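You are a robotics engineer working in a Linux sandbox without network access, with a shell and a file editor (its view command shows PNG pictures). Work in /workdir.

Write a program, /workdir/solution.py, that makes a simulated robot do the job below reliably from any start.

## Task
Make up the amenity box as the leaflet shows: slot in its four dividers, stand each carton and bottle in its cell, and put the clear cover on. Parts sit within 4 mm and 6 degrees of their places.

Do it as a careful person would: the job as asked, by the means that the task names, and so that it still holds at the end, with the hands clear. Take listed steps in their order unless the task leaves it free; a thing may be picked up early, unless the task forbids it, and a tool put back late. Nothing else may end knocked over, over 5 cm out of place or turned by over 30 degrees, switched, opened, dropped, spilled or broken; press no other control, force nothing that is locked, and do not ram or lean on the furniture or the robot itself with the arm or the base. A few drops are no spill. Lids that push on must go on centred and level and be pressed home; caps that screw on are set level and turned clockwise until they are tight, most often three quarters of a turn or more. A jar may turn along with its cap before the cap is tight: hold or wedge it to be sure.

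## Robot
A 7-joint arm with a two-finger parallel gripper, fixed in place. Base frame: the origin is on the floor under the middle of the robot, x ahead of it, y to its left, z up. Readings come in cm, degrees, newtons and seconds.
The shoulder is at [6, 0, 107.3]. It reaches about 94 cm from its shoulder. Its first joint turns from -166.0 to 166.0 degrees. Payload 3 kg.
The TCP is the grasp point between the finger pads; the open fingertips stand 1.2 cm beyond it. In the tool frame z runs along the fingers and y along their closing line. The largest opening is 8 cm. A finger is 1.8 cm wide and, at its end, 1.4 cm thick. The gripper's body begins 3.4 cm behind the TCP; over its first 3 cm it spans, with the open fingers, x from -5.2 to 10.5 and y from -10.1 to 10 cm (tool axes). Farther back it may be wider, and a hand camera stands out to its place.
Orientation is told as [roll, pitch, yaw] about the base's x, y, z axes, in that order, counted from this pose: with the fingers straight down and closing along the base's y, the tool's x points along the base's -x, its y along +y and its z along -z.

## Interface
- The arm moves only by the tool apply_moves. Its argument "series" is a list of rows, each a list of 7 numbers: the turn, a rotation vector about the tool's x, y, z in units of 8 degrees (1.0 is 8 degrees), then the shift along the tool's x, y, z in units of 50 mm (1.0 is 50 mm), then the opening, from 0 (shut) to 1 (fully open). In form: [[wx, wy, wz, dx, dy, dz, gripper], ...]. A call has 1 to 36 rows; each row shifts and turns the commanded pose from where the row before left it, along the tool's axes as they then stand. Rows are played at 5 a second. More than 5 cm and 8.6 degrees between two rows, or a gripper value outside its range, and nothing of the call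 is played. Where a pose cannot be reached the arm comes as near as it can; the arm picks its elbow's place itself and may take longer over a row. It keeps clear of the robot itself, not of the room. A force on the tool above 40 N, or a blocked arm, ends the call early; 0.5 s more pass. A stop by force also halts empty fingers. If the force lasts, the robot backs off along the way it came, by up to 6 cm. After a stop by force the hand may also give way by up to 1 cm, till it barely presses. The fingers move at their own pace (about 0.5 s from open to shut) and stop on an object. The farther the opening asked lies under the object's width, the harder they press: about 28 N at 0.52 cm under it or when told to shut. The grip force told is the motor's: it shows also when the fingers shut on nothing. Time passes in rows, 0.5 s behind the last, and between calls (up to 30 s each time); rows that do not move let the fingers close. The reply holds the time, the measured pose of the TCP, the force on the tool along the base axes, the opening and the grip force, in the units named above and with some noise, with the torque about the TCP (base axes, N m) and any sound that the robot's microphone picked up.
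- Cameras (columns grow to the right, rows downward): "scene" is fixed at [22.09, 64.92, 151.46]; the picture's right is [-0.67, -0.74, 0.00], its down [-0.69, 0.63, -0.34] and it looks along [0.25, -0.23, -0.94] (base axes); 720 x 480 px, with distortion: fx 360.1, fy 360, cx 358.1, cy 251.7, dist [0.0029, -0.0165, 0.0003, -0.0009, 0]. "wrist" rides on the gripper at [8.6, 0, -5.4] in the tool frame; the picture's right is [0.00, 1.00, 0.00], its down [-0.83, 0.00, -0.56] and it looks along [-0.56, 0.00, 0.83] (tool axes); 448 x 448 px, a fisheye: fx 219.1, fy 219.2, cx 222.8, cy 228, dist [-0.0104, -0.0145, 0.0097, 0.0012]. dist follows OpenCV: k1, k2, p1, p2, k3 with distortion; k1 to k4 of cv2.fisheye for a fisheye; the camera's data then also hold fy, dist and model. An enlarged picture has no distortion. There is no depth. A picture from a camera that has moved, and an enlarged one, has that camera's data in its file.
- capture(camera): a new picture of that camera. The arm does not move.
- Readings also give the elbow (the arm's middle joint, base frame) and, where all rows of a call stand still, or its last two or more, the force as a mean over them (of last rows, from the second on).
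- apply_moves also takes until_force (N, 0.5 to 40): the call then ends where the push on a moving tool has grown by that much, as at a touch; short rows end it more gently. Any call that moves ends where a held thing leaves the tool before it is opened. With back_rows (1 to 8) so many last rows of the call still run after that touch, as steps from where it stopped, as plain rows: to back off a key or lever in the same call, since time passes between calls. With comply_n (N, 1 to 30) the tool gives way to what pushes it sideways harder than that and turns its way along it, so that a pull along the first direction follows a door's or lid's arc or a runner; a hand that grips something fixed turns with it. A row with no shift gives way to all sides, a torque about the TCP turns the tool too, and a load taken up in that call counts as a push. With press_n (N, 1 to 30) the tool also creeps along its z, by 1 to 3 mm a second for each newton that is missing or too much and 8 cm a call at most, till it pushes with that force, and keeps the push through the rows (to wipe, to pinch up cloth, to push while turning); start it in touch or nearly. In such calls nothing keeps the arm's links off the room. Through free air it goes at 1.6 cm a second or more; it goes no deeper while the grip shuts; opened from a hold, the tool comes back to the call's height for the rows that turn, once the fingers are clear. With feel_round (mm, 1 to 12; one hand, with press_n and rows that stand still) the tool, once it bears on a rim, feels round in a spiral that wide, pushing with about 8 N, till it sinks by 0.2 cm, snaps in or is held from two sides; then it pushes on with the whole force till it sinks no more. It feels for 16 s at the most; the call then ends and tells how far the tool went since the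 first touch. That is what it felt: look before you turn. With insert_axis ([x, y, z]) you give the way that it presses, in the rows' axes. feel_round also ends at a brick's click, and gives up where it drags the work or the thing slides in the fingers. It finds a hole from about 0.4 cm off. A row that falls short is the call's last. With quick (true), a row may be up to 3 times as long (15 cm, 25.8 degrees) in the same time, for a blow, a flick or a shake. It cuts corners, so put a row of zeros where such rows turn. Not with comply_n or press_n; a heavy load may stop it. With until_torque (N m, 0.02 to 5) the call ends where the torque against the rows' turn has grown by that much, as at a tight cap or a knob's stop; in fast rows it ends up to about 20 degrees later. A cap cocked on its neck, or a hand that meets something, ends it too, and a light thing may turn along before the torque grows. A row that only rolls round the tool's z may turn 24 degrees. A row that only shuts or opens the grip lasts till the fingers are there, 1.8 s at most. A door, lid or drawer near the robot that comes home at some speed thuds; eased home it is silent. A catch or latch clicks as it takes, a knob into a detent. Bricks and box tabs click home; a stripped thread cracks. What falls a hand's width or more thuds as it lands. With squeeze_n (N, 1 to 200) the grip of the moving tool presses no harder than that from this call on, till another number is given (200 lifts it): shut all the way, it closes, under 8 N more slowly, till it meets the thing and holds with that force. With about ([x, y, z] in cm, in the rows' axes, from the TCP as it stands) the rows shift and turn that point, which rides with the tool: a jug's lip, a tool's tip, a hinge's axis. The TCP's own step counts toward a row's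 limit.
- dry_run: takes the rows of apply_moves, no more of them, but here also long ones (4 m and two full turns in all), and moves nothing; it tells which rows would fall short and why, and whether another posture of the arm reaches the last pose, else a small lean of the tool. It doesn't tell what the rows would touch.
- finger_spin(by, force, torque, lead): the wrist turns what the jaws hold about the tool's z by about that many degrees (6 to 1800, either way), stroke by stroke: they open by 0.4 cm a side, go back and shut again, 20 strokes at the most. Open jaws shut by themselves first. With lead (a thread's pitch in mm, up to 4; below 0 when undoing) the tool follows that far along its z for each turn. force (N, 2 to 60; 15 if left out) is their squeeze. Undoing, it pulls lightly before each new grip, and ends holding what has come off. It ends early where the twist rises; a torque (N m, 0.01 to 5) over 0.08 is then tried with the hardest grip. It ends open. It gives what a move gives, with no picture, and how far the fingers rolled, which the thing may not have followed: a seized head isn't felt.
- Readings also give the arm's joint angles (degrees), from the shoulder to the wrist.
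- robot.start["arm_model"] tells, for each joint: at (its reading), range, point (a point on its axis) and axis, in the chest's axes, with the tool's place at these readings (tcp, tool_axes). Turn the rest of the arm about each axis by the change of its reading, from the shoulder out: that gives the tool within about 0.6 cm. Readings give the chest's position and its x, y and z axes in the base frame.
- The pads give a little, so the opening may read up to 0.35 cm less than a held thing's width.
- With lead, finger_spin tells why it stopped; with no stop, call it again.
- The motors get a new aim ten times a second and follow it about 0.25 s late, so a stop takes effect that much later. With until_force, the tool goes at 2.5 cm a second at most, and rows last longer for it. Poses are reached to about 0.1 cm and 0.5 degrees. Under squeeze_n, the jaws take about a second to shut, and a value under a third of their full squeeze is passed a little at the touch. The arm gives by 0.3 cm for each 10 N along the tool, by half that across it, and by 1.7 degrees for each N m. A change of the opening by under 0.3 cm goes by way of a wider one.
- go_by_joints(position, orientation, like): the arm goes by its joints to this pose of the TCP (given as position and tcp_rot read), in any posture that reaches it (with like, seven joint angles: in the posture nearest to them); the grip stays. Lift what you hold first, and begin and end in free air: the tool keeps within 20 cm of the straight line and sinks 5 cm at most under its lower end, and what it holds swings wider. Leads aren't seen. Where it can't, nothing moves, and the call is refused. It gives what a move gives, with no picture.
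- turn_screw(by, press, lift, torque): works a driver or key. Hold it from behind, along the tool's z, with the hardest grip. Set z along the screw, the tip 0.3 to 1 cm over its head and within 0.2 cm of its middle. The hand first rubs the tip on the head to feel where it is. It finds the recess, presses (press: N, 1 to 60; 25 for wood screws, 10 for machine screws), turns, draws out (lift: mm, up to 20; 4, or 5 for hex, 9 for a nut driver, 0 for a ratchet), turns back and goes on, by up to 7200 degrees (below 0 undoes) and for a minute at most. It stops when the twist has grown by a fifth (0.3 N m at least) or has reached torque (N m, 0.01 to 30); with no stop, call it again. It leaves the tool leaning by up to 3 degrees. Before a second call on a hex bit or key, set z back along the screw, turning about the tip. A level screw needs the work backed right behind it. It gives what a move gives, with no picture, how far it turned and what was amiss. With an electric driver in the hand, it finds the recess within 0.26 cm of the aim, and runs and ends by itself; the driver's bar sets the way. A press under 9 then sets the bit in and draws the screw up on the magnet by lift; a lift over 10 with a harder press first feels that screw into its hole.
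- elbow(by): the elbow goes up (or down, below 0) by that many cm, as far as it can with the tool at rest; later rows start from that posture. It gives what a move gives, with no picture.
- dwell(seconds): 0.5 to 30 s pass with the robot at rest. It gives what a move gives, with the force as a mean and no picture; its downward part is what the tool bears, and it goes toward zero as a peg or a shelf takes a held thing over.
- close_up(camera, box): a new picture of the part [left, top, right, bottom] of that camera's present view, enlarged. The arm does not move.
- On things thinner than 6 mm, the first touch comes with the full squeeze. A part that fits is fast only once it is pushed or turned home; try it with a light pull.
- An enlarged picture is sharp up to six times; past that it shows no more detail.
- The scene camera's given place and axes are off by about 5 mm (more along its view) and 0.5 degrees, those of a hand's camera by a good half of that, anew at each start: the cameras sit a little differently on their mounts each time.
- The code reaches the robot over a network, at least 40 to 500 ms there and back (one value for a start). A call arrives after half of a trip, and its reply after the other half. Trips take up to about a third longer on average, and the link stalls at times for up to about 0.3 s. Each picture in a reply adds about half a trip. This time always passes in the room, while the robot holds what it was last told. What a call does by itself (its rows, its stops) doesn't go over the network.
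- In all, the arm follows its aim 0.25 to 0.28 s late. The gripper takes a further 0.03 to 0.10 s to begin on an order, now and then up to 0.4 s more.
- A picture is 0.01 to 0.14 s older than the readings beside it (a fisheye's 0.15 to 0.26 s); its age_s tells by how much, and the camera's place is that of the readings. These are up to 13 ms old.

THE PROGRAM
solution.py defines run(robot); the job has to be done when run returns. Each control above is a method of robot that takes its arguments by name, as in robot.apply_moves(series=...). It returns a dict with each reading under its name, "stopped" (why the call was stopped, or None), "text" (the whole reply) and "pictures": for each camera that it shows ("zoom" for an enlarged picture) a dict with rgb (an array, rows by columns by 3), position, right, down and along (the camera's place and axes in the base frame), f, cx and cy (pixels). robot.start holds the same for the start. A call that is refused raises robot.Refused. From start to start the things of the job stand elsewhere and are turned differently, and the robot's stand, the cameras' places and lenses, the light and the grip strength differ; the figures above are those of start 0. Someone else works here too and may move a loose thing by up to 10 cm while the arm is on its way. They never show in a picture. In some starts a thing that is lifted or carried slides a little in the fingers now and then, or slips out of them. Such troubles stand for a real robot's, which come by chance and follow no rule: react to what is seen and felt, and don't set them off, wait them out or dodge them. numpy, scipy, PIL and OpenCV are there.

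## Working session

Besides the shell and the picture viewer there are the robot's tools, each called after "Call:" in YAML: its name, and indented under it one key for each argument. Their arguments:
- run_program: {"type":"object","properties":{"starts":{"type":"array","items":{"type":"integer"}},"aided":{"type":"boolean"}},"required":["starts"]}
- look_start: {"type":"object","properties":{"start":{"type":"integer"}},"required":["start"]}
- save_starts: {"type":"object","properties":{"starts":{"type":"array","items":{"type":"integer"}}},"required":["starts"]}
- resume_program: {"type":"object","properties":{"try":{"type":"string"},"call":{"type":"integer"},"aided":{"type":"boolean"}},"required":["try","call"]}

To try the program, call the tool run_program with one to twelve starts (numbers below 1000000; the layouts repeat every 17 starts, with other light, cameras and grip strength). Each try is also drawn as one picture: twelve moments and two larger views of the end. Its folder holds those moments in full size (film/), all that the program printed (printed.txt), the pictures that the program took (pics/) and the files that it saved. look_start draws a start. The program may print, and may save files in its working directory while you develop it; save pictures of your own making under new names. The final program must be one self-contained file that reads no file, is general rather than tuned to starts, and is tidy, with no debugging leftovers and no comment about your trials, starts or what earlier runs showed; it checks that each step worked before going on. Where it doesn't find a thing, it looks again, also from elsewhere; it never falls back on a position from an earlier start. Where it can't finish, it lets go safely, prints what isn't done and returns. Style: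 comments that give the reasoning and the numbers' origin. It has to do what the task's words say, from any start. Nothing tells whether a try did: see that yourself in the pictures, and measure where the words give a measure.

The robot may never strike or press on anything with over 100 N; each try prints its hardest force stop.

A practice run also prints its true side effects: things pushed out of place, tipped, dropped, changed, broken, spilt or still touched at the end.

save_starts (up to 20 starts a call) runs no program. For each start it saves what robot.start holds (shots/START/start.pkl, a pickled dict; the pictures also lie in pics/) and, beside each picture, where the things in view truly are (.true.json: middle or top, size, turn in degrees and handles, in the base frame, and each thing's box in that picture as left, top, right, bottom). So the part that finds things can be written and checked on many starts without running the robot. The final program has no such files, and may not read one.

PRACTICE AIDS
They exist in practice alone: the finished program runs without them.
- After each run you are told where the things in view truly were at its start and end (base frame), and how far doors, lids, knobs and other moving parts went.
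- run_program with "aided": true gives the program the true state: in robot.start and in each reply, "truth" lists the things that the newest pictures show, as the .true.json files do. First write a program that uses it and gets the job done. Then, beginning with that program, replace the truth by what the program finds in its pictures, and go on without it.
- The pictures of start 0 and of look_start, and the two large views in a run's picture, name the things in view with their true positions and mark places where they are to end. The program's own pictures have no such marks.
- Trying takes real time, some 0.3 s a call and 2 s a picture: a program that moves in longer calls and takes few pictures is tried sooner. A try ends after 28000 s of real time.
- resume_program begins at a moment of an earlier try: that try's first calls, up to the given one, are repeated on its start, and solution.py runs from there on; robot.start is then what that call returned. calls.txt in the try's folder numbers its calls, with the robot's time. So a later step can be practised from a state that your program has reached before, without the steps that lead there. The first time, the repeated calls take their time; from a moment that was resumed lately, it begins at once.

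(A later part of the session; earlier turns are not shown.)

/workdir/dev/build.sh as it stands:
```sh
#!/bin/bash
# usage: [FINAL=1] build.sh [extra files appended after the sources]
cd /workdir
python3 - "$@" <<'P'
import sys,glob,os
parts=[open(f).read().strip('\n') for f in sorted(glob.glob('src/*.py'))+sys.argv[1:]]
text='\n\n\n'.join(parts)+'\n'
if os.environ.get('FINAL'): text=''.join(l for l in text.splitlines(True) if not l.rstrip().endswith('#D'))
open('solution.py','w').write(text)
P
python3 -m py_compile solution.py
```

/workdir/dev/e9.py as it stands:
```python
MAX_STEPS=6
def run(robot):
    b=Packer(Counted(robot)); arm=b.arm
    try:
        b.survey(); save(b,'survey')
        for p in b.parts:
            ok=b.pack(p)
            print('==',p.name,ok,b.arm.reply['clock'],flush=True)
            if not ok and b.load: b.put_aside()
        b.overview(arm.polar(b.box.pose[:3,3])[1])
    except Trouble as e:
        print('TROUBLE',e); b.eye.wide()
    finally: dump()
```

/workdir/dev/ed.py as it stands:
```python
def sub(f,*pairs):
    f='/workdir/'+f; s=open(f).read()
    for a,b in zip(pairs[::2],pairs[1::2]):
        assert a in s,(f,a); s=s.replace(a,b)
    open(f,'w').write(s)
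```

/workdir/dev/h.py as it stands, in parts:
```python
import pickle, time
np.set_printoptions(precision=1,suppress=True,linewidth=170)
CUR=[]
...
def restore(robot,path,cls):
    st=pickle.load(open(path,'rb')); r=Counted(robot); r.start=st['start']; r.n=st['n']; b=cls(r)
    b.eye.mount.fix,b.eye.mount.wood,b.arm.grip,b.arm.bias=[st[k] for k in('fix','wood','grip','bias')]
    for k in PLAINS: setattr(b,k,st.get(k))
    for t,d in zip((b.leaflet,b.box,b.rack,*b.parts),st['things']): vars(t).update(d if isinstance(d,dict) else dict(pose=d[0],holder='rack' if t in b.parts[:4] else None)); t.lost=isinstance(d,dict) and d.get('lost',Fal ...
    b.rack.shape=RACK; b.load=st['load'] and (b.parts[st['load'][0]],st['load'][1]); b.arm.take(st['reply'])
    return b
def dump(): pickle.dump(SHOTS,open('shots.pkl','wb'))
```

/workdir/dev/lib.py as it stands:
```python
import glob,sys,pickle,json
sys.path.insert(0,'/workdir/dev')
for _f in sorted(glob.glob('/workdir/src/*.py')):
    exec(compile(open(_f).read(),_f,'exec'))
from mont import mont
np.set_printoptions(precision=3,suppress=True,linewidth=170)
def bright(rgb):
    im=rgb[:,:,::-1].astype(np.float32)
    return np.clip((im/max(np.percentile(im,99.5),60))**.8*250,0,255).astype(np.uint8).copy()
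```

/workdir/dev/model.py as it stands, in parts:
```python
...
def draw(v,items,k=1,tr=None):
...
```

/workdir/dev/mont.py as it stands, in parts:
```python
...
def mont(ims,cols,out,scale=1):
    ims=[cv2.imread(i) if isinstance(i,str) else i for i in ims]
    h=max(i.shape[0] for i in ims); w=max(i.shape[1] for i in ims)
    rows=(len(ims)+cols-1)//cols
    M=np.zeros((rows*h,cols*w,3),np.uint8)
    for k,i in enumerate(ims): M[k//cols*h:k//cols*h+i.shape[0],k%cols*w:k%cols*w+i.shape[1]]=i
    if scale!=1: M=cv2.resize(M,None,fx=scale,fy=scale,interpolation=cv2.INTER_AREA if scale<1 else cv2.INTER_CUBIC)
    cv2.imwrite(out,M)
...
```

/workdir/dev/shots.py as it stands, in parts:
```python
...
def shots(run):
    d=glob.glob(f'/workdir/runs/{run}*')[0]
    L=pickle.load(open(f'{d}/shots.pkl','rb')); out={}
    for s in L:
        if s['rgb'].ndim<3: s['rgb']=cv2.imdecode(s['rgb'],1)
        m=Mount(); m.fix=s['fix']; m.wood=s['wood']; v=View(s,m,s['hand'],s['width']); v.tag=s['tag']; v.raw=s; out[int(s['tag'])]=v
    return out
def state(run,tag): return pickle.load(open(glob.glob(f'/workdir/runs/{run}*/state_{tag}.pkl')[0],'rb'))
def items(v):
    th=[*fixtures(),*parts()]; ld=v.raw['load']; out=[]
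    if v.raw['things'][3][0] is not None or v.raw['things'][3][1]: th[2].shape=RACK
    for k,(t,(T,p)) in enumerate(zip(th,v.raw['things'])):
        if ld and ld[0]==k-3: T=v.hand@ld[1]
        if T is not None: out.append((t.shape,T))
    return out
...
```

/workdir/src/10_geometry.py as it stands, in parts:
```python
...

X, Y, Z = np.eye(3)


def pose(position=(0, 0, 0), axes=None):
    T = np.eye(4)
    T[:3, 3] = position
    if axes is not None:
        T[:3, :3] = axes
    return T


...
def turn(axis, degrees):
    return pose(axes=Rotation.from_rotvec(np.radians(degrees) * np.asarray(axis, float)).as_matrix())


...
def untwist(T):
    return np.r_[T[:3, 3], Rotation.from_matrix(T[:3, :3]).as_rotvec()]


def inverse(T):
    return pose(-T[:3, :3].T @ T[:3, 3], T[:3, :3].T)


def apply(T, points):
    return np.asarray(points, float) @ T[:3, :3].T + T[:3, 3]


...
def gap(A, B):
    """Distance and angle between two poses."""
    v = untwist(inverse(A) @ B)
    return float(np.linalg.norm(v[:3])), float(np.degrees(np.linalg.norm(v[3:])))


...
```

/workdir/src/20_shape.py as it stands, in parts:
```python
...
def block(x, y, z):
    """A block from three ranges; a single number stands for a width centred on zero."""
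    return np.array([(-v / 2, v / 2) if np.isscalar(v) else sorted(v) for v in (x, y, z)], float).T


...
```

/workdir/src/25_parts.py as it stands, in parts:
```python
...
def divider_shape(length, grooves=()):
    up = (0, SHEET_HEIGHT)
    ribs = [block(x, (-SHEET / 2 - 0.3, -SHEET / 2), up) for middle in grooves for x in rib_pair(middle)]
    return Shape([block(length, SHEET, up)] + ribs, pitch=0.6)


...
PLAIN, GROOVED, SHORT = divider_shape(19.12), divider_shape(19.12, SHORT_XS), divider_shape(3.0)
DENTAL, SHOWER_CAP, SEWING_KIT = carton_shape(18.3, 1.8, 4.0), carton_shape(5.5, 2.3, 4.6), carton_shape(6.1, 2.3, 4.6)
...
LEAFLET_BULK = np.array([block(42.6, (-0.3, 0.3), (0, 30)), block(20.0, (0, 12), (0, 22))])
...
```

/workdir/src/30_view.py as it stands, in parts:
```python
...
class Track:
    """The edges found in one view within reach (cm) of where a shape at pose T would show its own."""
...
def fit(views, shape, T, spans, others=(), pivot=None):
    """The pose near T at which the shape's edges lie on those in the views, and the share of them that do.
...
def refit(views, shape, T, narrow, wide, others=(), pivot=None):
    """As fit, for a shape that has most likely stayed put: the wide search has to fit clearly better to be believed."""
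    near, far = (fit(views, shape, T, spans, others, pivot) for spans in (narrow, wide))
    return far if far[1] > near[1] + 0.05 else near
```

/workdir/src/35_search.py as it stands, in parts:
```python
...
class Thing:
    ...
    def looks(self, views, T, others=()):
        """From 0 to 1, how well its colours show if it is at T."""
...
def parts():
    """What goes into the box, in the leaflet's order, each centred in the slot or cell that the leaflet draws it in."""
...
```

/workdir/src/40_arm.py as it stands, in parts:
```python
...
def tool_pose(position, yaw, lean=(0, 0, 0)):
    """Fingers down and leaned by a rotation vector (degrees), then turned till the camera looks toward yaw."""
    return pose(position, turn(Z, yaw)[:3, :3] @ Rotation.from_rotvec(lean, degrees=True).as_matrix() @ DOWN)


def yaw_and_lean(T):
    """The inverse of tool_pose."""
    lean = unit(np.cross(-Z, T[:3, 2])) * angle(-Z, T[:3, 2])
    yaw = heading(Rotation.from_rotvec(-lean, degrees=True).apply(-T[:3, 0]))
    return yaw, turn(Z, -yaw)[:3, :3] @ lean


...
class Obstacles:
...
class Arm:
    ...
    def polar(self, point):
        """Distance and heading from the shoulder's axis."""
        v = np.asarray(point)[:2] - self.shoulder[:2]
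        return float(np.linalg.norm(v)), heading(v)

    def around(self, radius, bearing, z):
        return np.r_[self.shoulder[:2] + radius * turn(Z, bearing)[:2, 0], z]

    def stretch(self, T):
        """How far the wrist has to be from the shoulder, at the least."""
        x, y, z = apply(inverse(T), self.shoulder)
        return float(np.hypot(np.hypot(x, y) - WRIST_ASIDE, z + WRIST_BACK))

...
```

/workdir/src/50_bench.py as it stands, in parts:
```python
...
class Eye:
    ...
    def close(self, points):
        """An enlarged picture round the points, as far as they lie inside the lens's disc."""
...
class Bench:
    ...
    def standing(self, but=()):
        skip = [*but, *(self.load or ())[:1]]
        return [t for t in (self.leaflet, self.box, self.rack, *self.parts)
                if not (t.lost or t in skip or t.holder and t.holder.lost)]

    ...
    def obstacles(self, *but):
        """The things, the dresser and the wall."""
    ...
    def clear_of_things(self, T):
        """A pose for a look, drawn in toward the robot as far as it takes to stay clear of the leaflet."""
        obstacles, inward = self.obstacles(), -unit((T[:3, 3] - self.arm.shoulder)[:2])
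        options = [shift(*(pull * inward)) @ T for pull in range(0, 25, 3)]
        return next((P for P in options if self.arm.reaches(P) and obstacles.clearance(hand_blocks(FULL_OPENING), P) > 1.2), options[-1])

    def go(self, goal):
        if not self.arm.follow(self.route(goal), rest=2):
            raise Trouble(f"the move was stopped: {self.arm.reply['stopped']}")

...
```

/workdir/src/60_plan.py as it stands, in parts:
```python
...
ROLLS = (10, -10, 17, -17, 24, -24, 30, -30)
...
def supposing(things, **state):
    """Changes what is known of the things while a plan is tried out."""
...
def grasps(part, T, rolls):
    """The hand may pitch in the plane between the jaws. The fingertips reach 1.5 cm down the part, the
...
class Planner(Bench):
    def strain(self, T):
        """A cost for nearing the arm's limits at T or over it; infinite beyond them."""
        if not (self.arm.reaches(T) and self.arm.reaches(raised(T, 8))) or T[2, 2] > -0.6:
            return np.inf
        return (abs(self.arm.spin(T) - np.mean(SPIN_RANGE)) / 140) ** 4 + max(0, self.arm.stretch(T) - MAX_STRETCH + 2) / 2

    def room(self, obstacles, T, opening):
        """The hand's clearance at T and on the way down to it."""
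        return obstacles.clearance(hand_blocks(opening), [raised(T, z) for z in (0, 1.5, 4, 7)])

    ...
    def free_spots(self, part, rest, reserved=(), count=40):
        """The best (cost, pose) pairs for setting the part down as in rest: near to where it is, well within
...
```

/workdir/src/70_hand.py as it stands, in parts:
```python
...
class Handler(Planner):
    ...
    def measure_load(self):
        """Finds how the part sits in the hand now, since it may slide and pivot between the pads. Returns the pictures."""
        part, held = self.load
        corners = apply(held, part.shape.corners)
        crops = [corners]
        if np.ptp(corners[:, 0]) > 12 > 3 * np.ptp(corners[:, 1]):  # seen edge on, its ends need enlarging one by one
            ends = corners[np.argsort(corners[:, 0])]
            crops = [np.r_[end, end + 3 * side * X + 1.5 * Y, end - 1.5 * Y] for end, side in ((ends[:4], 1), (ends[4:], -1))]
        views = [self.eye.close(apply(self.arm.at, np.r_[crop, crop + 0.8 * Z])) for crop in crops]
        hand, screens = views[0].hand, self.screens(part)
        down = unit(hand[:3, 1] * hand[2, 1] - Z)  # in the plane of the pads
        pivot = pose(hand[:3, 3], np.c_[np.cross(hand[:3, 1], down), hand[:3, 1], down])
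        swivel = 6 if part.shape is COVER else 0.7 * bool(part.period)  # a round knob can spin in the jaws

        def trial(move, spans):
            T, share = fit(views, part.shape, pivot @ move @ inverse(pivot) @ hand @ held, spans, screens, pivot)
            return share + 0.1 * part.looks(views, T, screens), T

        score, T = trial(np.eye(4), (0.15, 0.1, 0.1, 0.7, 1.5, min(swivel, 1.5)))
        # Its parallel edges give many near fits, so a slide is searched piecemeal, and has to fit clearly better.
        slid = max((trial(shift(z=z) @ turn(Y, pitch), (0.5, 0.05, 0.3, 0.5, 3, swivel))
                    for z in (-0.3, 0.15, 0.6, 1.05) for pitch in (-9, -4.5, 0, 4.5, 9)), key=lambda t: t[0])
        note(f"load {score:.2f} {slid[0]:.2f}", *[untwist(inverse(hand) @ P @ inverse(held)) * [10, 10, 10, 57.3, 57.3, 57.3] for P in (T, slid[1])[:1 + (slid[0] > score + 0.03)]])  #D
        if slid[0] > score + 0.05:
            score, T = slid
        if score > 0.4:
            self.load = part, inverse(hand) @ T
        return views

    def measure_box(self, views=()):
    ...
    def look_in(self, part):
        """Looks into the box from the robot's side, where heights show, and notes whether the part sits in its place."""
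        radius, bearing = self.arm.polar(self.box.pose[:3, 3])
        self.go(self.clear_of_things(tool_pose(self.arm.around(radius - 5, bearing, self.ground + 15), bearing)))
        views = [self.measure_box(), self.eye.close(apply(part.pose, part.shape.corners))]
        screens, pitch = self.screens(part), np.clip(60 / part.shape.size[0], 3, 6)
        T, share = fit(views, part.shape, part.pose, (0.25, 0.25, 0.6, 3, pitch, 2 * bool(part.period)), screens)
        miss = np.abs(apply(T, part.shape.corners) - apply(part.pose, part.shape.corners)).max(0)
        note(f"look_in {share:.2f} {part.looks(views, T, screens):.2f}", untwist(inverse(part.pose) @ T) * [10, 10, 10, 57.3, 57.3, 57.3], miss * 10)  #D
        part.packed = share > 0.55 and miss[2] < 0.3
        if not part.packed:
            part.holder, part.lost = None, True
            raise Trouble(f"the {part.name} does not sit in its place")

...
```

Call:
run_program:
  starts: [51,61]

```text
start 51: the program crashed; ended at 195 s after 126 calls; force stops 0; side effects: none; picture: runs/022_start51/film.png
truly, at the start (base frame, cm): amenity box middle [53.2, 53.0, 81.7], turned -43.0 degrees; plain long divider middle [34.6, 66.4, 82.2], turned 46.0 degrees; grooved long divider middle [37.2, 63.9, 82.2], turned 46.0 degrees; short divider middle [36.2, 58.0, 82.2], turned 46.0 degrees; short divider middle [43.1, 65.1, 82.2], turned 46.0 degrees; dental kit carton middle [60.5, 35.9, 82.0], turned -144.0 degrees; dental kit carton middle [44.1, 46.0, 82.0], turned -36.0 degrees; shower cap carton middle [62.6, 24.4, 82.3], turned -132.0 degrees; sewing kit carton middle [76.3, 22.6, 82.3], turned -163.0 degrees; lotion bottle middle [79.7, 14.8, 82.9], turned -46.0 degrees;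 lotion bottle middle [70.8, 14.5, 82.9], turned -97.0 degrees; clear cover middle [29.8, 73.7, 84.4], turned 46.0 degrees; divider rack middle [37.1, 64.0, 80.8], turned -44.0 degrees
truly, at the end (base frame, cm): amenity box middle [51.8, 51.6, 81.7], turned -43.0 degrees; plain long divider middle [53.0, 52.8, 82.8], turned 137.0 degrees; grooved long divider middle [51.2, 50.9, 82.8], turned -43.0 degrees; short divider middle [47.5, 52.3, 82.8], turned 47.0 degrees; short divider middle [43.1, 65.2, 82.2], turned 45.0 degrees; dental kit carton middle [60.5, 35.9, 82.0], turned -144.0 degrees; dental kit carton middle [44.1, 46.0, 82.0], turned -36.0 degrees; shower cap carton middle [62.6, 24.4, 82.3], turned -132.0 degrees; sewing kit carton middle [76.3, 22.6, 82.3], turned -163.0 degrees; lotion bottle middle [79.7, 14.8, 82.9], turned -46.0 degrees; lotion bottle middle [70.8, 14.5, 82.9], turned -97.0 degrees; clear cover middle [29.8, 73.7, 84.4], turned 46.0 degrees; leaflet middle [66.7, 63.4, 94.3], turned -45.0 degrees; divider rack middle [37.1, 64.1, 80.8], turned -45.0 degrees
truly, parts that move: top amenity cupboard drawer slides from 0 (shut) to 308 (open) mm: 0 at the start, 0 to 0 on the way, 0 at the end; left amenity cupboard door turns from 0 (shut) to 108 (open) degrees: 0 at the start, 0 to 0 on the way, 0 at the end
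.6] [2.7 2.8 1.8]
== plain long divider True 112.1
    67 PACK grooved long divider [0.  0.  3.3] [0. 0. 0.] 2.2
    69 sight rack 0.73 0.89 [ 0.5  0.6  0.  -0.  -0.  -0. ]
    70 sight grooved 0.83 0.72 [-0.3 -0.2  0.  -0.2  0.  -0. ]
    74 closed 0.36 of 0.40
    79 load 0.88 0.87 [ 0.2  0.7 -0.   0.5 -0.  -0. ]
    80 box 0.73 [-0.1  0.   0. ]
    84 load 0.88 0.88 [-0.  -0.   0.   0.1 -0.   0. ]
    85 box 0.71 [ 0.1  0.  -0. ]
    89 load 0.90 0.90 [ 0.  0.  0.  0. -0. -0.]
    89 slide 0.00 high -0.00 0.03 [ 0.4 -0.2 -0.4]
    90 end [-0.3  0.3  0.3] [ 0.  -0.5  0.7]
    94 box 0.75 [-0.   0.1  0.1]
    95 look_in 0.82 0.65 [-0.4  1.1  0.6  2.3  0.1  0.1] [0.5 1.2 0.9]
== grooved long divider True 152.0
    95 PACK left short divider [0.  0.  2.9] [0. 0. 0.] 2.2
    97 sight rack 0.76 0.84 [-0.7 -0.5  0.   0.  -0.   0. ]
    98 sight left sh 0.85 0.78 [ 0.1  0.   0.  -0.1  0.  -0.1]
    102 closed 0.38 of 0.40
    106 load 0.91 0.90 [-0.8  0.6 -0.1 -0.1 -0.4 -0. ]
    107 box 0.68 [-0.1 -0.  -0.1]
    110 load 0.90 0.93 [-0.3  0.   0.   0.   0.2  0. ]
    111 box 0.68 [0.4 0.2 0. ]
    114 load 0.08 0.08 [ 0. -0.  0.  0. -0. -0.]
    114 slide 0.00 high -0.05 -0.04 [-0.1  1.2 -0.1]
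    115 end [ 0.6 -0.3  0.3] [ 0.  -0.5  0.3]
    119 box 0.75 [ 0.  -0.4  0.1]
    120 look_in 0.60 0.68 [-0.9  0.4 -2.7 -0.3 -4.4  0.4] [2.8 2.2 4. ]
left short divider: the left short divider does not sit in its place
Traceback (most recent call last):
  File "solution.py", line 1613, in run
    ok=b.pack(p)
  File "solution.py", line 1558, in pack
    self.advance(part)
    ~~~~~~~~~~~~^^^^^^
  File "solution.py", line 1511, in advance
    self.search(doubtful[0])
    ~~~~~~~~~~~^^^^^^^^^^^^^
  File "solution.py", line 1072, in search
    if self.spot(thing, Plan(views, centre, 18), views, thing.rests()):
                                                        ~~~~~~~~~~~^^
  File "solution.py", line 540, in rests
    tilts = [np.eye(4), turn(X, 90)] + [turn(X, -90)] * (self.shape is GROOVED) + [turn(Y, 90)] * (self.period and self.shape.size[0] < 10)
                                                                                  ~~~~~~~~~~~~~~^~~~~~~~~~~~~~~~~~~~~~~~~~~~~~~~~~~~~~~~~~~
TypeError: can't multiply sequence by non-int of type 'numpy.bool'

start 61: the program crashed; ended at 295 s after 177 calls; force stops 0; side effects: none; picture: runs/022_start61/film.png
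truly, at the start (base frame, cm): amenity box middle [57.3, 53.5, 81.7], turned -33.0 degrees; plain long divider middle [39.7, 69.8, 82.2], turned 43.0 degrees; grooved long divider middle [42.2, 67.2, 82.2], turned 43.0 degrees; short divider middle [40.8, 61.3, 82.2], turned 43.0 degrees; short divider middle [48.1, 68.1, 82.2], turned 43.0 degrees; dental kit carton middle [66.8, 42.1, 82.0], turned 45.0 degrees; dental kit carton middle [70.7, 38.1, 82.0], turned 49.0 degrees; shower cap carton middle [45.3, 46.2, 82.3], turned -57.0 degrees; sewing kit carton middle [73.5, 24.4, 82.3], turned 23.0 degrees; lotion bottle middle [80.3, 21.9, 82.9], turned 45.0 degrees; lotion bottle middle [76.8, 34.9, 82.9], turned -22.0 degrees; clear cover middle [29.5, 75.2, 84.4], turned -149.0 degrees
truly, at the end (base frame, cm): amenity box middle [57.3, 53.5, 81.7], turned -33.0 degrees; plain long divider middle [58.3, 55.0, 82.8], turned -33.0 degrees; grooved long divider middle [56.8, 52.8, 82.8], turned -33.0 degrees; short divider middle [52.9, 53.5, 82.8], turned 57.0 degrees; short divider middle [58.5, 49.8, 82.8], turned -123.0 degrees; dental kit carton middle [58.8, 56.1, 83.2], turned 147.0 degrees; dental kit carton middle [70.7, 38.1, 82.0], turned 49.0 degrees; shower cap carton middle [45.3, 46.2, 82.3], turned -57.0 degrees; sewing kit carton middle [73.5, 24.4, 82.3], turned 23.0 degrees; lotion bottle middle [80.3, 21.9, 82.9], turned 45.0 degrees; lotion bottle middle [76.8, 34.9, 82.9], turned -22.0 degrees; clear cover middle [29.5, 75.2, 84.4], turned -149.0 degrees; leaflet middle [72.8, 64.6, 94.3], turned -46.0 degrees; divider rack middle [42.1, 67.1, 80.8], turned -46.0 degrees
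truly, parts that move: top amenity cupboard drawer slides from 0 (shut) to 308 (open) mm: 0 at the start, 0 to 0 on the way, 0 at the end; left amenity cupboard door turns from 0 (shut) to 108 (open) degrees: 0 at the start, 0 to 0 on the way, 0 at the end
0.2]
    119 closed 0.32 of 0.40
    123 load 0.92 0.93 [-0.1 -0.3 -0.   0.  -0.1 -0. ]
    124 box 0.62 [-0.2 -0.2  0. ]
    127 load 0.92 0.94 [ 0.1  0.  -0.2  0.   0.4  0. ]
    128 box 0.61 [ 0.4  0.2 -0. ]
    131 load 0.05 0.54 [-0. -0.  0.  0.  0. -0.] [-2.  -0.  -5.1  0.   2.9 -0. ]
    131 slide 0.00 high 0.53 0.69 [-0.1  0.8  0.3]
    134 load 0.74 0.94 [ 0.6 -0.   0.3 -0.1 -0.4  0.1] [ 1.   0.   6.1 -0.  -0.6  0. ]
    135 box 0.57 [ 0.  -0.3  0.1]
    138 load 0.06 0.09 [ 0.  0.  0. -0. -0. -0.] [ 2.3  0.  10.2 -0.   9.  -0. ]
    138 slide 0.30 high 0.05 0.05 [ 1.7  0.5 -0.1]
    139 end [ 0.5 -0.3  3.4] [ 0.5 -1.2  0.2]
    143 box 0.76 [-0.3  0.3  0. ]
    144 look_in 0.86 0.48 [-0.2 -0.2 -0.2 -0.  -0.1 -0.1] [0.1 0.3 0.3]
== right short divider True 242.1
    144 PACK blue dental kit [0.  0.  4.1] [0. 0. 0.] 3.6
    146 sight blue de 0.83 0.94 [ 0.6 -0.2  0.  -0.  -0.  -0. ]
    150 closed 1.78 of 1.80
    155 load 0.96 0.96 [ 0.4 -0.3 -0.8  0.   0.2 -0.1]
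    156 box 0.73 [-0.  -0.3 -0.1]
    160 load 0.96 0.96 [-0.   0.  -0.2 -0.   0.1 -0. ]
    161 box 0.75 [-0.1  0.1 -0. ]
    165 load 0.96 0.96 [ 0.1 -0.  -0.1  0.   0.  -0. ]
    165 slide 0.45 high -0.07 0.01 [-0.3  0.1  0.6]
    166 end [0.  0.7 5.7] [ 0.6 -0.3  0.2]
    170 box 0.75 [-0.   0.4  0. ]
    171 look_in 0.81 0.91 [-0.2  2.9  3.8 -2.3  0.4 -0.5] [3.  4.5 4.8]
blue dental kit: the blue dental kit does not sit in its place
Traceback (most recent call last):
  File "solution.py", line 1613, in run
    ok=b.pack(p)
  File "solution.py", line 1558, in pack
    self.advance(part)
    ~~~~~~~~~~~~^^^^^^
  File "solution.py", line 1511, in advance
    self.search(doubtful[0])
    ~~~~~~~~~~~^^^^^^^^^^^^^
  File "solution.py", line 1072, in search
    if self.spot(thing, Plan(views, centre, 18), views, thing.rests()):
                                                        ~~~~~~~~~~~^^
  File "solution.py", line 540, in rests
    tilts = [np.eye(4), turn(X, 90)] + [turn(X, -90)] * (self.shape is GROOVED) + [turn(Y, 90)] * (self.period and self.shape.size[0] < 10)
                                                                                  ~~~~~~~~~~~~~~^~~~~~~~~~~~~~~~~~~~~~~~~~~~~~~~~~~~~~~~~~~
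TypeError: can't multiply sequence by non-int of type 'numpy.bool'
```

```bash
cd /workdir/dev && python3 - <<'P'
from shots import *
A=shots('022_start51'); B=shots('022_start61')
ims=[]
for v in (A[114],A[120],B[131],B[171]): ims+=[draw(v,[],0.85),draw(v,items(v),0.85)]
mont(ims,4,'a.png')
P
```

```text
(no output)
```

View /workdir/dev/a.png

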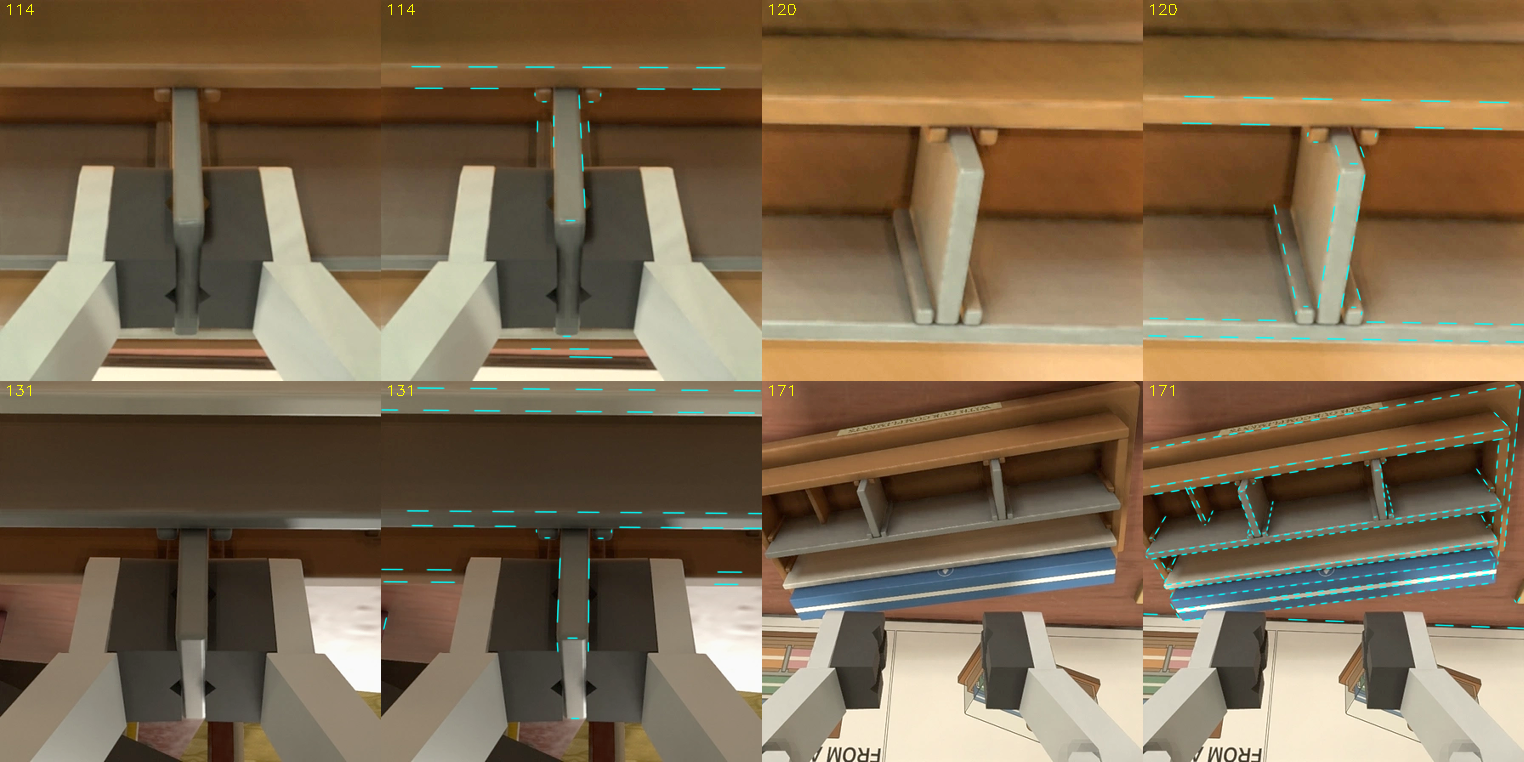

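```bash
cd /workdir/dev && python3 - <<'P'
from ed import sub
sub('src/25_parts.py','+ ribs, pitch=0.6)','+ ribs, pitch=min(0.6, length / 9))')
sub('src/35_search.py','''[turn(Y, 90)] * (self.period and self.shape.size[0] < 10)''','''[turn(Y, 90)] * (self.shape in (SHORT, SHOWER_CAP, SEWING_KIT))''')
P
cat > t26.py <<'P'
from shots import *
P=parts()
def others(v,T): return [(s,X) for s,X in items(v) if gap(X,T)[0]>.01]
A=shots('022_start51'); B=shots('022_start61')
for v in (A[114],B[131],B[138],B[127]):
    k,held=v.raw['load']; T=v.hand@held
    F,sh=fit([v],P[k].shape,T,(0.15, 0.1, 0.1, 0.7, 1.5, .7),others(v,T),v.hand); print(v.tag,round(sh,2),untwist(inverse(T)@F)*U,Track(v,P[k].shape,T,.35,others(v,T)).count)
for S,i,k in ((A,95,1),(A,120,2),(B,144,3),(B,171,4)):
    V=[S[i-1],S[i]]; T=V[1].raw['things'][k+3][0]
    for spans in ((.15,.15,.05,2.5,.5,1),(.25,.25,.6,3,5,2)):
        F,sh=fit(V,P[k].shape,T,spans,others(V[0],T)); print(i,round(sh,2),round(P[k].looks(V,F,others(V[0],T)),2),untwist(inverse(T)@F)*U)
P
python3 t26.py
```

```text
114 0.87 [ 0.278 -0.048  0.246 -0.046  0.079 -0.042] 10
131 0.87 [ 0.034 -0.029  0.151  0.015  0.098  0.001] 11
138 0.0 [0. 0. 0. 0. 0. 0.] 5
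127 0.85 [-0.294  0.014  0.164  0.047  0.382 -0.002] 22
95 0.82 0.6 [-0.392  0.968  0.302  1.665  0.051  0.024]
95 0.82 0.61 [-0.398  1.198  0.57   2.433  0.104  0.065]
120 0.0 0.0 [ 0.  0.  0. -0.  0.  0.]
120 0.0 0.0 [ 0.  0.  0. -0.  0.  0.]
144 0.0 0.0 [ 0.  0.  0.  0. -0.  0.]
144 0.0 0.0 [ 0.  0.  0.  0. -0.  0.]
171 0.0 0.0 [ 0.  0.  0.  0. -0.  0.]
171 0.0 0.0 [ 0.  0.  0.  0. -0.  0.]
```

```bash
cd /workdir/dev && sed -i 's/others(V\[0\],T)/others(V[1],T)/g' t26.py && python3 t26.py | tail -8 && python3 - <<'P'
from ed import sub
sub('src/70_hand.py','''        if slid[0] > score + 0.05:
''','''        if slid[0] > max(score + 0.05, 0.75):
''','''        """Looks into the box from the robot's side, where heights show, and notes whether the part sits in its place."""
        radius, bearing = self.arm.polar(self.box.pose[:3, 3])
        self.go(self.clear_of_things(tool_pose(self.arm.around(radius - 5, bearing, self.ground + 15), bearing)))
        views = [self.measure_box(), self.eye.close(apply(part.pose, part.shape.corners))]
        screens, pitch = self.screens(part), np.clip(60 / part.shape.size[0], 3, 6)
        T, share = fit(views, part.shape, part.pose, (0.25, 0.25, 0.6, 3, pitch, 2 * bool(part.period)), screens)
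''','''        """Looks into the box from two sides, so that heights show, and notes whether the part sits in its place."""
        radius, bearing = self.arm.polar(self.box.pose[:3, 3])
        views = []
        for spin in sorted((-50, 50), key=lambda spin: abs(spin - self.arm.spin(self.arm.at))):
            self.go(self.clear_of_things(tool_pose(self.arm.around(radius - 3, bearing, self.ground + 15), bearing + spin)))
            if not views:
                self.measure_box()
            views.append(self.eye.close(apply(part.pose, part.shape.corners)))
        screens, pitch, swivel = self.screens(part), np.clip(60 / part.shape.size[0], 3, 6), 2 * bool(part.period)
        T, share = refit(views, part.shape, part.pose, (0.2, 0.2, 0.05, 2.5, 0.5, swivel), (0.3, 0.3, 0.7, 3, pitch, swivel), screens)
''')
P
cd /workdir && dev/build.sh dev/h.py dev/e9.py && echo ok
```

```text
95 0.82 0.62 [-0.392  0.968  0.302  1.665  0.051  0.024]
95 0.82 0.61 [-0.398  1.198  0.57   2.433  0.104  0.065]
120 0.74 0.49 [0.942 0.093 0.097 0.343 0.067 0.088]
120 0.78 0.5 [ 0.191 -0.206  2.151  0.744 -0.379  0.159]
144 0.86 0.49 [-0.147 -0.261 -0.005  0.075 -0.007 -0.01 ]
144 0.86 0.49 [-0.185 -0.286 -0.263 -0.139 -0.165 -0.046]
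171 0.83 0.95 [ 1.263 -0.494  0.263 -1.367 -0.019 -0.058]
171 0.83 0.95 [ 1.206 -0.279  0.765 -1.9   -0.675  0.611]
ok
```

Call:
run_program:
  starts: [52,61]

```text
start 52: the program crashed; ended at 439 s after 238 calls; force stops 0; side effects: sewing kit is still touched; picture: runs/023_start52/film.png
truly, at the start (base frame, cm): amenity box middle [50.1, 48.4, 81.7], turned -32.0 degrees; plain long divider middle [34.3, 65.2, 82.2], turned 47.0 degrees; grooved long divider middle [37.0, 62.8, 82.2], turned 47.0 degrees; short divider middle [36.1, 56.8, 82.2], turned 47.0 degrees; short divider middle [42.8, 64.2, 82.2], turned 47.0 degrees; dental kit carton middle [89.4, 36.5, 82.0], turned -43.0 degrees; dental kit carton middle [66.2, 32.5, 82.0], turned 50.0 degrees; shower cap carton middle [87.9, 28.5, 82.3], turned -171.0 degrees; sewing kit carton middle [73.9, 30.9, 82.3], turned 27.0 degrees; lotion bottle middle [76.2, 21.8, 82.9], turned -40.0 degrees; lotion bottle middle [74.8, 13.7, 82.9], turned -19.0 degrees; clear cover middle [25.8, 70.9, 84.4], turned 42.0 degrees
truly, at the end (base frame, cm): amenity box middle [50.1, 48.4, 81.7], turned -32.0 degrees; plain long divider middle [51.1, 49.9, 82.8], turned -32.0 degrees; grooved long divider middle [49.7, 47.7, 82.8], turned -32.0 degrees; short divider middle [51.4, 44.7, 82.8], turned 58.0 degrees; dental kit carton middle [89.4, 36.5, 82.0], turned -43.0 degrees; dental kit carton middle [50.4, 48.9, 83.2], turned 148.0 degrees; shower cap carton middle [43.2, 49.8, 83.5], turned -32.0 degrees; sewing kit carton middle [48.7, 46.5, 87.2], turned 148.0 degrees; lotion bottle middle [76.2, 21.8, 82.9], turned -40.0 degrees; lotion bottle middle [74.8, 13.7, 82.9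], turned -19.0 degrees; clear cover middle [25.8, 70.9, 84.4], turned 42.0 degrees; divider rack middle [36.9, 62.8, 80.8], turned -43.0 degrees; leaflet middle [66.0, 64.2, 94.3], turned -46.0 degrees; top amenity cupboard drawer middle [71.0, 28.5, 63.0], slid to 0.0 (shut 0.0, open 30.8)
truly, parts that move: top amenity cupboard drawer slides from 0 (shut) to 308 (open) mm: 0 at the start, 0 to 0 on the way, 0 at the end; left amenity cupboard door turns from 0 (shut) to 108 (open) degrees: 0 at the start, 0 to 0 on the way, 0 at the end; middle amenity cupboard drawer slides from 0 (shut) to 308 (open) mm: 0 at the start, 0 to 0 on the way, 0 at the end
0.85 0.86 [ 0.8 -0.8  0.   0.   0.   0.1]
    204 closed 2.19 of 2.30
sewing kit: the arm ended 2.0 cm and 0 degrees from its aim
sewing kit: the arm ended 1.1 cm and 0 degrees from its aim
    210 load 0.76 0.90 [ 1.1  0.4  0.9  0.2 -0.4 -0.2] [-0.6  0.4  3.2 -0.   0.3 -0.1]
    211 box 0.78 [-0.  -0.4 -0. ]
    214 load 0.92 0.92 [ 0.2  0.   0.1  0.1 -0.2 -0.1]
    215 box 0.78 [0.  0.1 0. ]
    218 load 0.93 0.93 [ 0.   0.  -0.1  0.1  0.1 -0. ]
    218 slide 0.00 high 2.23 2.25 [0.1 0.1 0.9]
    221 load 0.90 0.90 [ 0.  -0.   0.1 -0.  -0.   0.1]
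    222 box 0.78 [ 0.3  0.4 -0. ]
    225 load 0.91 0.91 [-0.1 -0.1 -0.   0.1  0.4 -0.1]
    225 slide 0.00 high 2.19 2.23 [-0.4  0.5 -0.4]
    228 load 0.93 0.93 [-0.   0.1 -0.2  0.  -0.   0.1]
    229 box 0.79 [-0.5 -0.2 -0. ]
    232 load 0.97 0.97 [-0.3  0.1  0.3 -0.2 -0.9  0. ]
    232 slide 0.00 high 2.10 2.23 [ 0.9 -0.1  0.4]
    235 load 0.97 0.97 [-0.1 -0.   0.1 -0.1 -0.3  0. ]
    236 box 0.77 [ 0.3 -0.  -0. ]
Traceback (most recent call last):
  File "solution.py", line 1617, in run
    ok=b.pack(p)
  File "solution.py", line 1562, in pack
    self.advance(part)
    ~~~~~~~~~~~~^^^^^^
  File "solution.py", line 1517, in advance
    self.unload(part)
    ~~~~~~~~~~~^^^^^^
  File "solution.py", line 1546, in unload
    self.put_in(inverse(self.box.pose) @ T)
    ~~~~~~~~~~~^^^^^^^^^^^^^^^^^^^^^^^^^^^^
  File "solution.py", line 1435, in put_in
    if self.carry([hand_at(inside)], 0.1, until_force=TOUCH):
       ~~~~~~~~~~^^^^^^^^^^^^^^^^^^^^^^^^^^^^^^^^^^^^^^^^^^^
  File "solution.py", line 1360, in carry
    arrived = self.arm.follow(path, step, **options)
  File "solution.py", line 807, in follow
    distance, degrees = gap(self.at, now[-1][1])
                        ~~~^^^^^^^^^^^^^^^^^^^^^
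  File "solution.py", line 69, in gap
    v = untwist(inverse(A) @ B)
  File "solution.py", line 40, in untwist
    return np.r_[T[:3, 3], Rotation.from_matrix(T[:3, :3]).as_rotvec()]
                           ~~~~~~~~~~~~~~~~~~~~^^^^^^^^^^^
  File "scipy/spatial/transform/_rotation.pyx", line 1143, in scipy.spatial.transform._rotation.Rotation.from_matrix
ValueError: Non-positive determinant (left-handed or null coordinate frame) in rotation matrix 0: [[ 0. -0.  0.]
 [-0.  0. -0.]
 [ 0. -0.  0.]].

start 61: the program ran to its end; ended at 418 s after 235 calls; force stops 0; side effects: shower cap is still touched; picture: runs/023_start61/film.png
truly, at the start (base frame, cm): amenity box middle [57.3, 53.5, 81.7], turned -33.0 degrees; plain long divider middle [39.7, 69.8, 82.2], turned 43.0 degrees; grooved long divider middle [42.2, 67.2, 82.2], turned 43.0 degrees; short divider middle [40.8, 61.3, 82.2], turned 43.0 degrees; short divider middle [48.1, 68.1, 82.2], turned 43.0 degrees; dental kit carton middle [66.8, 42.1, 82.0], turned 45.0 degrees; dental kit carton middle [70.7, 38.1, 82.0], turned 49.0 degrees; shower cap carton middle [45.3, 46.2, 82.3], turned -57.0 degrees; sewing kit carton middle [73.5, 24.4, 82.3], turned 23.0 degrees; lotion bottle middle [80.3, 21.9, 82.9], turned 45.0 degrees; lotion bottle middle [76.8, 34.9, 82.9], turned -22.0 degrees; clear cover middle [29.5, 75.2, 84.4], turned -149.0 degrees
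truly, at the end (base frame, cm): amenity box middle [57.3, 53.5, 81.7], turned -33.0 degrees; plain long divider middle [58.3, 55.0, 82.8], turned -33.0 degrees; grooved long divider middle [56.8, 52.8, 82.8], turned -33.0 degrees; short divider middle [52.9, 53.5, 82.8], turned 57.0 degrees; short divider middle [58.5, 49.8, 82.8], turned -123.0 degrees; dental kit carton middle [58.9, 56.1, 83.2], turned 147.0 degrees; dental kit carton middle [57.6, 54.0, 83.2], turned 147.0 degrees; shower cap carton middle [47.9, 55.5, 86.3], turned -33.0 degrees; sewing kit carton middle [73.5, 24.4, 82.3], turned 23.0 degrees; lotion bottle middle [80.3, 21.9, 82.9], turned 45.0 degrees; lotion bottle middle [76.8, 34.9, 82.9], turned -22.0 degrees; clear cover middle [29.5, 75.2, 84.4], turned -149.0 degrees; divider rack middle [42.2, 67.2, 80.8], turned -47.0 degrees; leaflet middle [72.8, 64.6, 94.3], turned -46.0 degrees; top amenity cupboard drawer middle [74.5, 32.1, 63.0], slid to 0.0 (shut 0.0, open 30.8)
truly, parts that move: top amenity cupboard drawer slides from 0 (shut) to 308 (open) mm: 0 at the start, 0 to 0 on the way, 0 at the end; left amenity cupboard door turns from 0 (shut) to 108 (open) degrees: 0 at the start, 0 to 0 on the way, 0 at the end; middle amenity cupboard drawer slides from 0 (shut) to 308 (open) mm: 0 at the start, 0 to 0 on the way, 0 at the end
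0. ]
    144 look_in 0.82 0.56 [-0.4 -0.1  0.3  0.4 -0.   0.1] [0.1 0.5 0.3]
== right short divider True 264.9
    144 PACK blue dental kit [0.  0.  4.1] [0. 0. 0.] 3.6
    146 sight blue de 0.83 0.94 [ 0.3 -0.2  0.  -0.  -0.  -0. ]
    150 closed 1.8 of 1.80
    155 load 0.95 0.96 [-0.3 -0.3 -0.6  0.   0.2 -0.2]
    156 box 0.69 [-0.1 -0.2 -0.1]
    160 load 0.96 0.96 [ 0.  -0.  -0.1 -0.  -0.  -0. ]
    161 box 0.73 [-0.   0.1 -0. ]
    165 load 0.95 0.96 [ 0. -0. -0.  0.  0.  0.]
    165 slide 0.75 high -0.02 -0.01 [-0.1  0.3  0.7]
    166 end [ 0.4 -0.1  6.6] [-0.2 -0.4  0.1]
    170 box 0.69 [0.1 0.1 0.1]
    173 look_in 0.84 0.92 [ 0.6 -1.2  0.1 -0.7  0.2 -0.2] [0.4 1.6 0.6]
== blue dental kit True 313.6
    173 PACK green dental kit [0.  0.  3.7] [0. 0. 0.] 3.6
    175 sight green d 0.84 0.90 [ 0.4 -0.2  0.  -0.   0.   0.1]
    179 closed 1.8 of 1.80
    184 load 0.96 0.96 [ 0.5 -0.4 -0.7 -0.   0.4  0. ]
    185 box 0.74 [ 0.1 -0.4  0. ]
    189 load 0.95 0.96 [ 0.1 -0.  -0.1 -0.   0.  -0. ]
    190 box 0.80 [ 0.  -0.5 -0.1]
    194 load 0.95 0.96 [-0.1  0.  -0.3 -0.1  0.2 -0. ]
    194 slide 1.95 high 0.25 0.28 [-0.1  0.6 -0.8]
    198 box 0.70 [0.  1.1 0.1]
    201 look_in 0.83 0.89 [ 0.3 -1.5  0.3 -1.7  0.  -0.3] [0.9 1.9 0.6]
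== green dental kit True 362.0
    201 PACK shower cap [0.  0.  4.3] [0. 0. 0.] 4.1
    203 sight shower  0.84 0.94 [ 0.3 -0.3  0.   0.   0.   0.4]
    207 closed 2.24 of 2.30
    211 load 0.91 0.91 [-0.2 -0.5 -0.1 -0.4 -0.3  0. ]
    212 box 0.85 [ 0.2 -0.  -0.1]
    215 load 0.95 0.95 [-1.  -0.   0.4 -0.2 -0.1 -0. ]
    216 box 0.84 [ 0.  -0.2 -0. ]
    218 stop [-0.5 -0.6  1.2] [-0.02, -0.02, 0.05]
    219 stop [0.4 0.3 0.1] [0.01, -0.01, -0.01]
    220 load 0.93 0.93 [-0.1  0.  -0.1  0.2  0.2 -0.2]
    220 slide 0.75 high 1.50 1.54 [0.4 0.3 0.1]
    223 load 0.95 0.95 [ 0.1  0.   0.2 -0.   0.6  0.1]
    224 box 0.85 [0.  0.1 0. ]
    227 load 0.94 0.94 [ 0.  -0.   0.  -0.   0.1  0. ]
    227 slide 0.75 high 1.24 1.25 [-0.4  0.2 -1.5]
    230 load 0.05 0.07 [ 0. -0.  0.  0. -0. -0.]
    231 box 0.83 [0.1 0.  0. ]
    233 stop [-1.3  0.3  3.2] [-0.06, -0.02, -0.02]
shower cap: the arm ended 2.9 cm and 0 degrees from its aim
shower cap: there is no clear way for the hand
shower cap: there is no clear way for the hand
shower cap: there is no clear way for the hand
shower cap: there is no clear way for the hand
shower cap: there is no clear way for the hand
== shower cap False 416.2
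TROUBLE there is no clear way for the hand
```

```bash
cd /workdir/dev && python3 - <<'P'
from ed import sub
sub('src/10_geometry.py','''def inverse(T):
    return pose(-T[:3, :3].T @ T[:3, 3], T[:3, :3].T)


''','','''X, Y, Z = np.eye(3)
''','''X, Y, Z = np.eye(3)
inverse = np.linalg.inv
''')
P
grep -v ' load \| box 0' ../runs/023_start52/printed.txt | head -70
```

```text
[state survey at call 29]
    29 PACK plain long divider [4.5 0.  3.3] [0. 0. 0.] 2.2
    31 sight rack 0.73 0.89 [ 1.2 -1.   0.  -0.   0.  -0. ]
    32 sight plain l 0.85 0.94 [-0.4  0.1  0.   0.1  0.   0.1]
    36 closed 0.32 of 0.40
    51 slide 0.00 high 0.04 0.06 [ 0.7  0.6 -0.1]
    52 end [-0.   0.4  0.6] [-0.6  0.6 -0.3]
    59 look_in 0.81 0.96 [0.5 0.6 0.1 0.8 0.  0.1] [0.8 0.4 0.2]
== plain long divider True 124.3
    59 PACK grooved long divider [0.  0.  3.3] [0. 0. 0.] 2.2
    62 sight rack 0.75 0.91 [-0.6  0.6  0.  -0.  -0.   0. ]
    63 sight grooved 0.82 0.71 [-0.5 -0.  -0.   0.6  0.   0.1]
    67 closed 0.31 of 0.40
    82 slide 0.00 high -0.03 0.05 [ 0.6 -0.7 -0.6]
    83 end [0.3 0.3 1. ] [ 0.3 -1.2  0.1]
    90 look_in 0.80 0.68 [ 0.4  0.5  0.   0.9 -0.1  0.1] [0.6 0.3 0.3]
== grooved long divider True 178.2
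    90 PACK left short divider [0.  0.  2.9] [0. 0. 0.] 2.2
    92 sight rack 0.77 0.88 [-0.3 -0.3  0.   0.   0.   0. ]
    93 sight left sh 0.87 0.75 [ 0.2  0.   0.   0.1  0.  -0.2]
    97 closed 0.36 of 0.40
    109 slide 0.00 high 0.00 0.01 [-0.1  0.7 -0.1]
    110 end [0.4 0.2 0.5] [-0.4 -0.3  0.5]
    117 look_in 0.77 0.53 [-0.1  0.4  0.4  1.3  0.   0. ] [0.4 0.2 0.4]
== left short divider True 223.0
    117 PACK right short divider [0.  0.  2.9] [0. 0. 0.] 2.2
    119 sight rack 0.59 0.80 [ 5.6 -0.2  0.   0.   0.  -0.1]
    120 sight right s 0.86 0.78 [-5.5  0.1  0.   0.   0.  -0.1]
    124 closed 0.34 of 0.40
    136 slide 0.00 high -0.07 -0.07 [-0.2 -0.2 -0.2]
    137 end [0.6 0.1 0.2] [ 0.8 -0.5 -0.2]
    144 look_in 0.83 0.57 [ 0.1  0.3  0.1 -0.1  0.   0.5] [0.3 0.3 0.1]
== right short divider True 269.0
blue dental kit: there is no way to take hold of the blue dental kit
blue dental kit: there is no way to take hold of the blue dental kit
blue dental kit: there is no way to take hold of the blue dental kit
blue dental kit: there is no way to take hold of the blue dental kit
blue dental kit: there is no way to take hold of the blue dental kit
blue dental kit: there is no way to take hold of the blue dental kit
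== blue dental kit False 269.0
    144 PACK green dental kit [-1.5  0.   3.7] [0. 0. 0.] 3.6
    146 sight green d 0.83 0.90 [ 0.  -0.8  0.   0.  -0.  -0. ]
    150 closed 1.82 of 1.80
    165 slide 1.05 high 0.02 0.04 [ 0.2  0.1 -0.1]
    166 end [-0.2 -0.2  9.9] [-1.1  1.  -1.2]
    173 look_in 0.81 0.90 [ 0.1 -1.1  0.4 -1.6  0.1  0.3] [0.9 1.5 0.7]
== green dental kit True 329.3
    173 PACK shower cap [-1.5  0.   4.2] [  0. -20.   0.] 4.1
    175 sight shower  0.84 0.88 [ 0.6 -0.8  0.   0.  -0.   0.1]
    179 closed 2.24 of 2.30
    191 slide 1.50 high 0.06 0.07 [ 0.2 -0.2 -0.7]
    198 look_in 0.82 0.83 [-1.1  1.1  0.2  1.  -0.1 -0.1] [0.9 1.6 0.5]
== shower cap True 376.7
    198 PACK sewing kit [0.  0.  4.3] [0. 0. 0.] 4.1
    200 sight sewing  0.85 0.86 [ 0.8 -0.8  0.   0.   0.   0.1]
    204 closed 2.19 of 2.30
sewing kit: the arm ended 2.0 cm and 0 degrees from its aim
sewing kit: the arm ended 1.1 cm and 0 degrees from its aim
    218 slide 0.00 high 2.23 2.25 [0.1 0.1 0.9]
    225 slide 0.00 high 2.19 2.23 [-0.4  0.5 -0.4]
    232 slide 0.00 high 2.10 2.23 [ 0.9 -0.1  0.4]
Traceback (most recent call last):
  File "solution.py", line 1617, in run
    ok=b.pack(p)
  File "solution.py", line 1562, in pack
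    self.advance(part)
```

```bash
cd /workdir/dev && cat > st.py <<'P'
from shots import *
import time
_n=note
exec(open('/workdir/dev/h.py').read().split('def dump')[0].replace("np.set_printoptions","0 and np.set_printoptions"))
class Dummy:
    start=None; Refused=RuntimeError
def bench(run,tag='survey',done=0):
    b=restore(Dummy(),glob.glob(f'/workdir/runs/{run}*/state_{tag}.pkl')[0],Packer)
    for q in b.parts[:done]: q.pose=b.box.pose@q.place; q.holder=b.box; q.packed=True
    return b
P
cat > t25.py <<'P'
from st import *
b=bench('023_start52',done=4); p=b.parts[4]
print(b.top[1],apply(inverse(b.top[0]),[p.pose[:3,3],b.leaflet.pose[:3,3],b.box.pose[:3,3]]))
loose = [q for q in b.standing([p]) if q in b.parts and not q.holder]
with supposing(loose,lost=True):
    sp=b.free_spots(p,np.eye(4))
    ob=b.obstacles(p); L=[]
    wall=Obstacles([(block(400,(b.top[1][1],99),(-80,150))[None],b.top[0])]); lf=Obstacles([(LEAFLET_BULK,b.leaflet.pose)])
    for g in grasps(p,p.pose,(*ROLLS,36,-36)):
        A=p.pose@g.approach
        if b.strain(A)<99: L.append((g.cost,g.tool[0,3],yaw_and_lean(g.tool)[1][1],gap(g.tool,g.approach)[1],b.arm.stretch(A),b.arm.spin(A),g.span,b.room(ob,A,g.span+.7),b.room(wall,A,g.span+.7),b.room(lf,A,g.span+.7)))
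    print(np.array(sorted(L))[:16].round(1))
P
python3 t25.py
```

```text
(66.60945892333984, 20.223255157470703) [[  9.576  12.805   0.011]
 [-26.62    8.904   0.011]
 [-26.459  -6.549   0.011]]
[[ 11.9   6.    0.   36.   70.8 -70.2   3.3  -1.6   1.6  -1.6]
 [ 12.2   7.8 -10.   30.   70.5 -74.    3.   -3.2   0.7  -3.2]
 [ 12.5   7.8   0.   36.   70.1 -71.3   3.3  -1.6   1.7  -1.6]
 [ 12.6   4.5 -10.   36.   70.7 -72.6   3.3  -2.3   1.4  -2.3]
 [ 12.9   6.  -20.   30.   70.8 -75.7   3.   -4.2   0.3  -4.2]
 [ 12.9   6.    0.   36.   70.6 -70.2   3.   -1.4   1.7  -1.4]
 [ 13.2   6.  -10.   36.   70.2 -73.5   3.3  -2.6   1.5  -2.6]
 [ 13.4   3.  -20.   36.   71.  -75.    3.4  -2.6   1.   -2.6]
 [ 13.5   7.8 -20.   30.   70.2 -76.8   3.   -4.6   0.4  -4.6]
 [ 13.5   7.8   0.   36.   70.  -71.3   3.   -1.4   1.8  -1.4]
 [ 13.8   7.8 -10.   36.   69.6 -74.6   3.3  -2.9   1.6  -2.9]
 [ 13.9   4.5 -20.   36.   70.4 -75.9   3.4  -3.9   1.   -3.9]
 [ 13.9   6.    0.   36.   70.8 109.8   3.3   0.4   1.6   2. ]
 [ 14.2   7.8  10.   30.   70.5 106.    3.   -0.2   0.7  -0.2]
 [ 14.4   6.  -32.   30.   70.8 -79.    3.   -4.6  -0.2  -4.6]
 [ 14.4   6.  -20.   36.   70.  -76.8   3.4  -3.9   1.1  -3.9]]
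```

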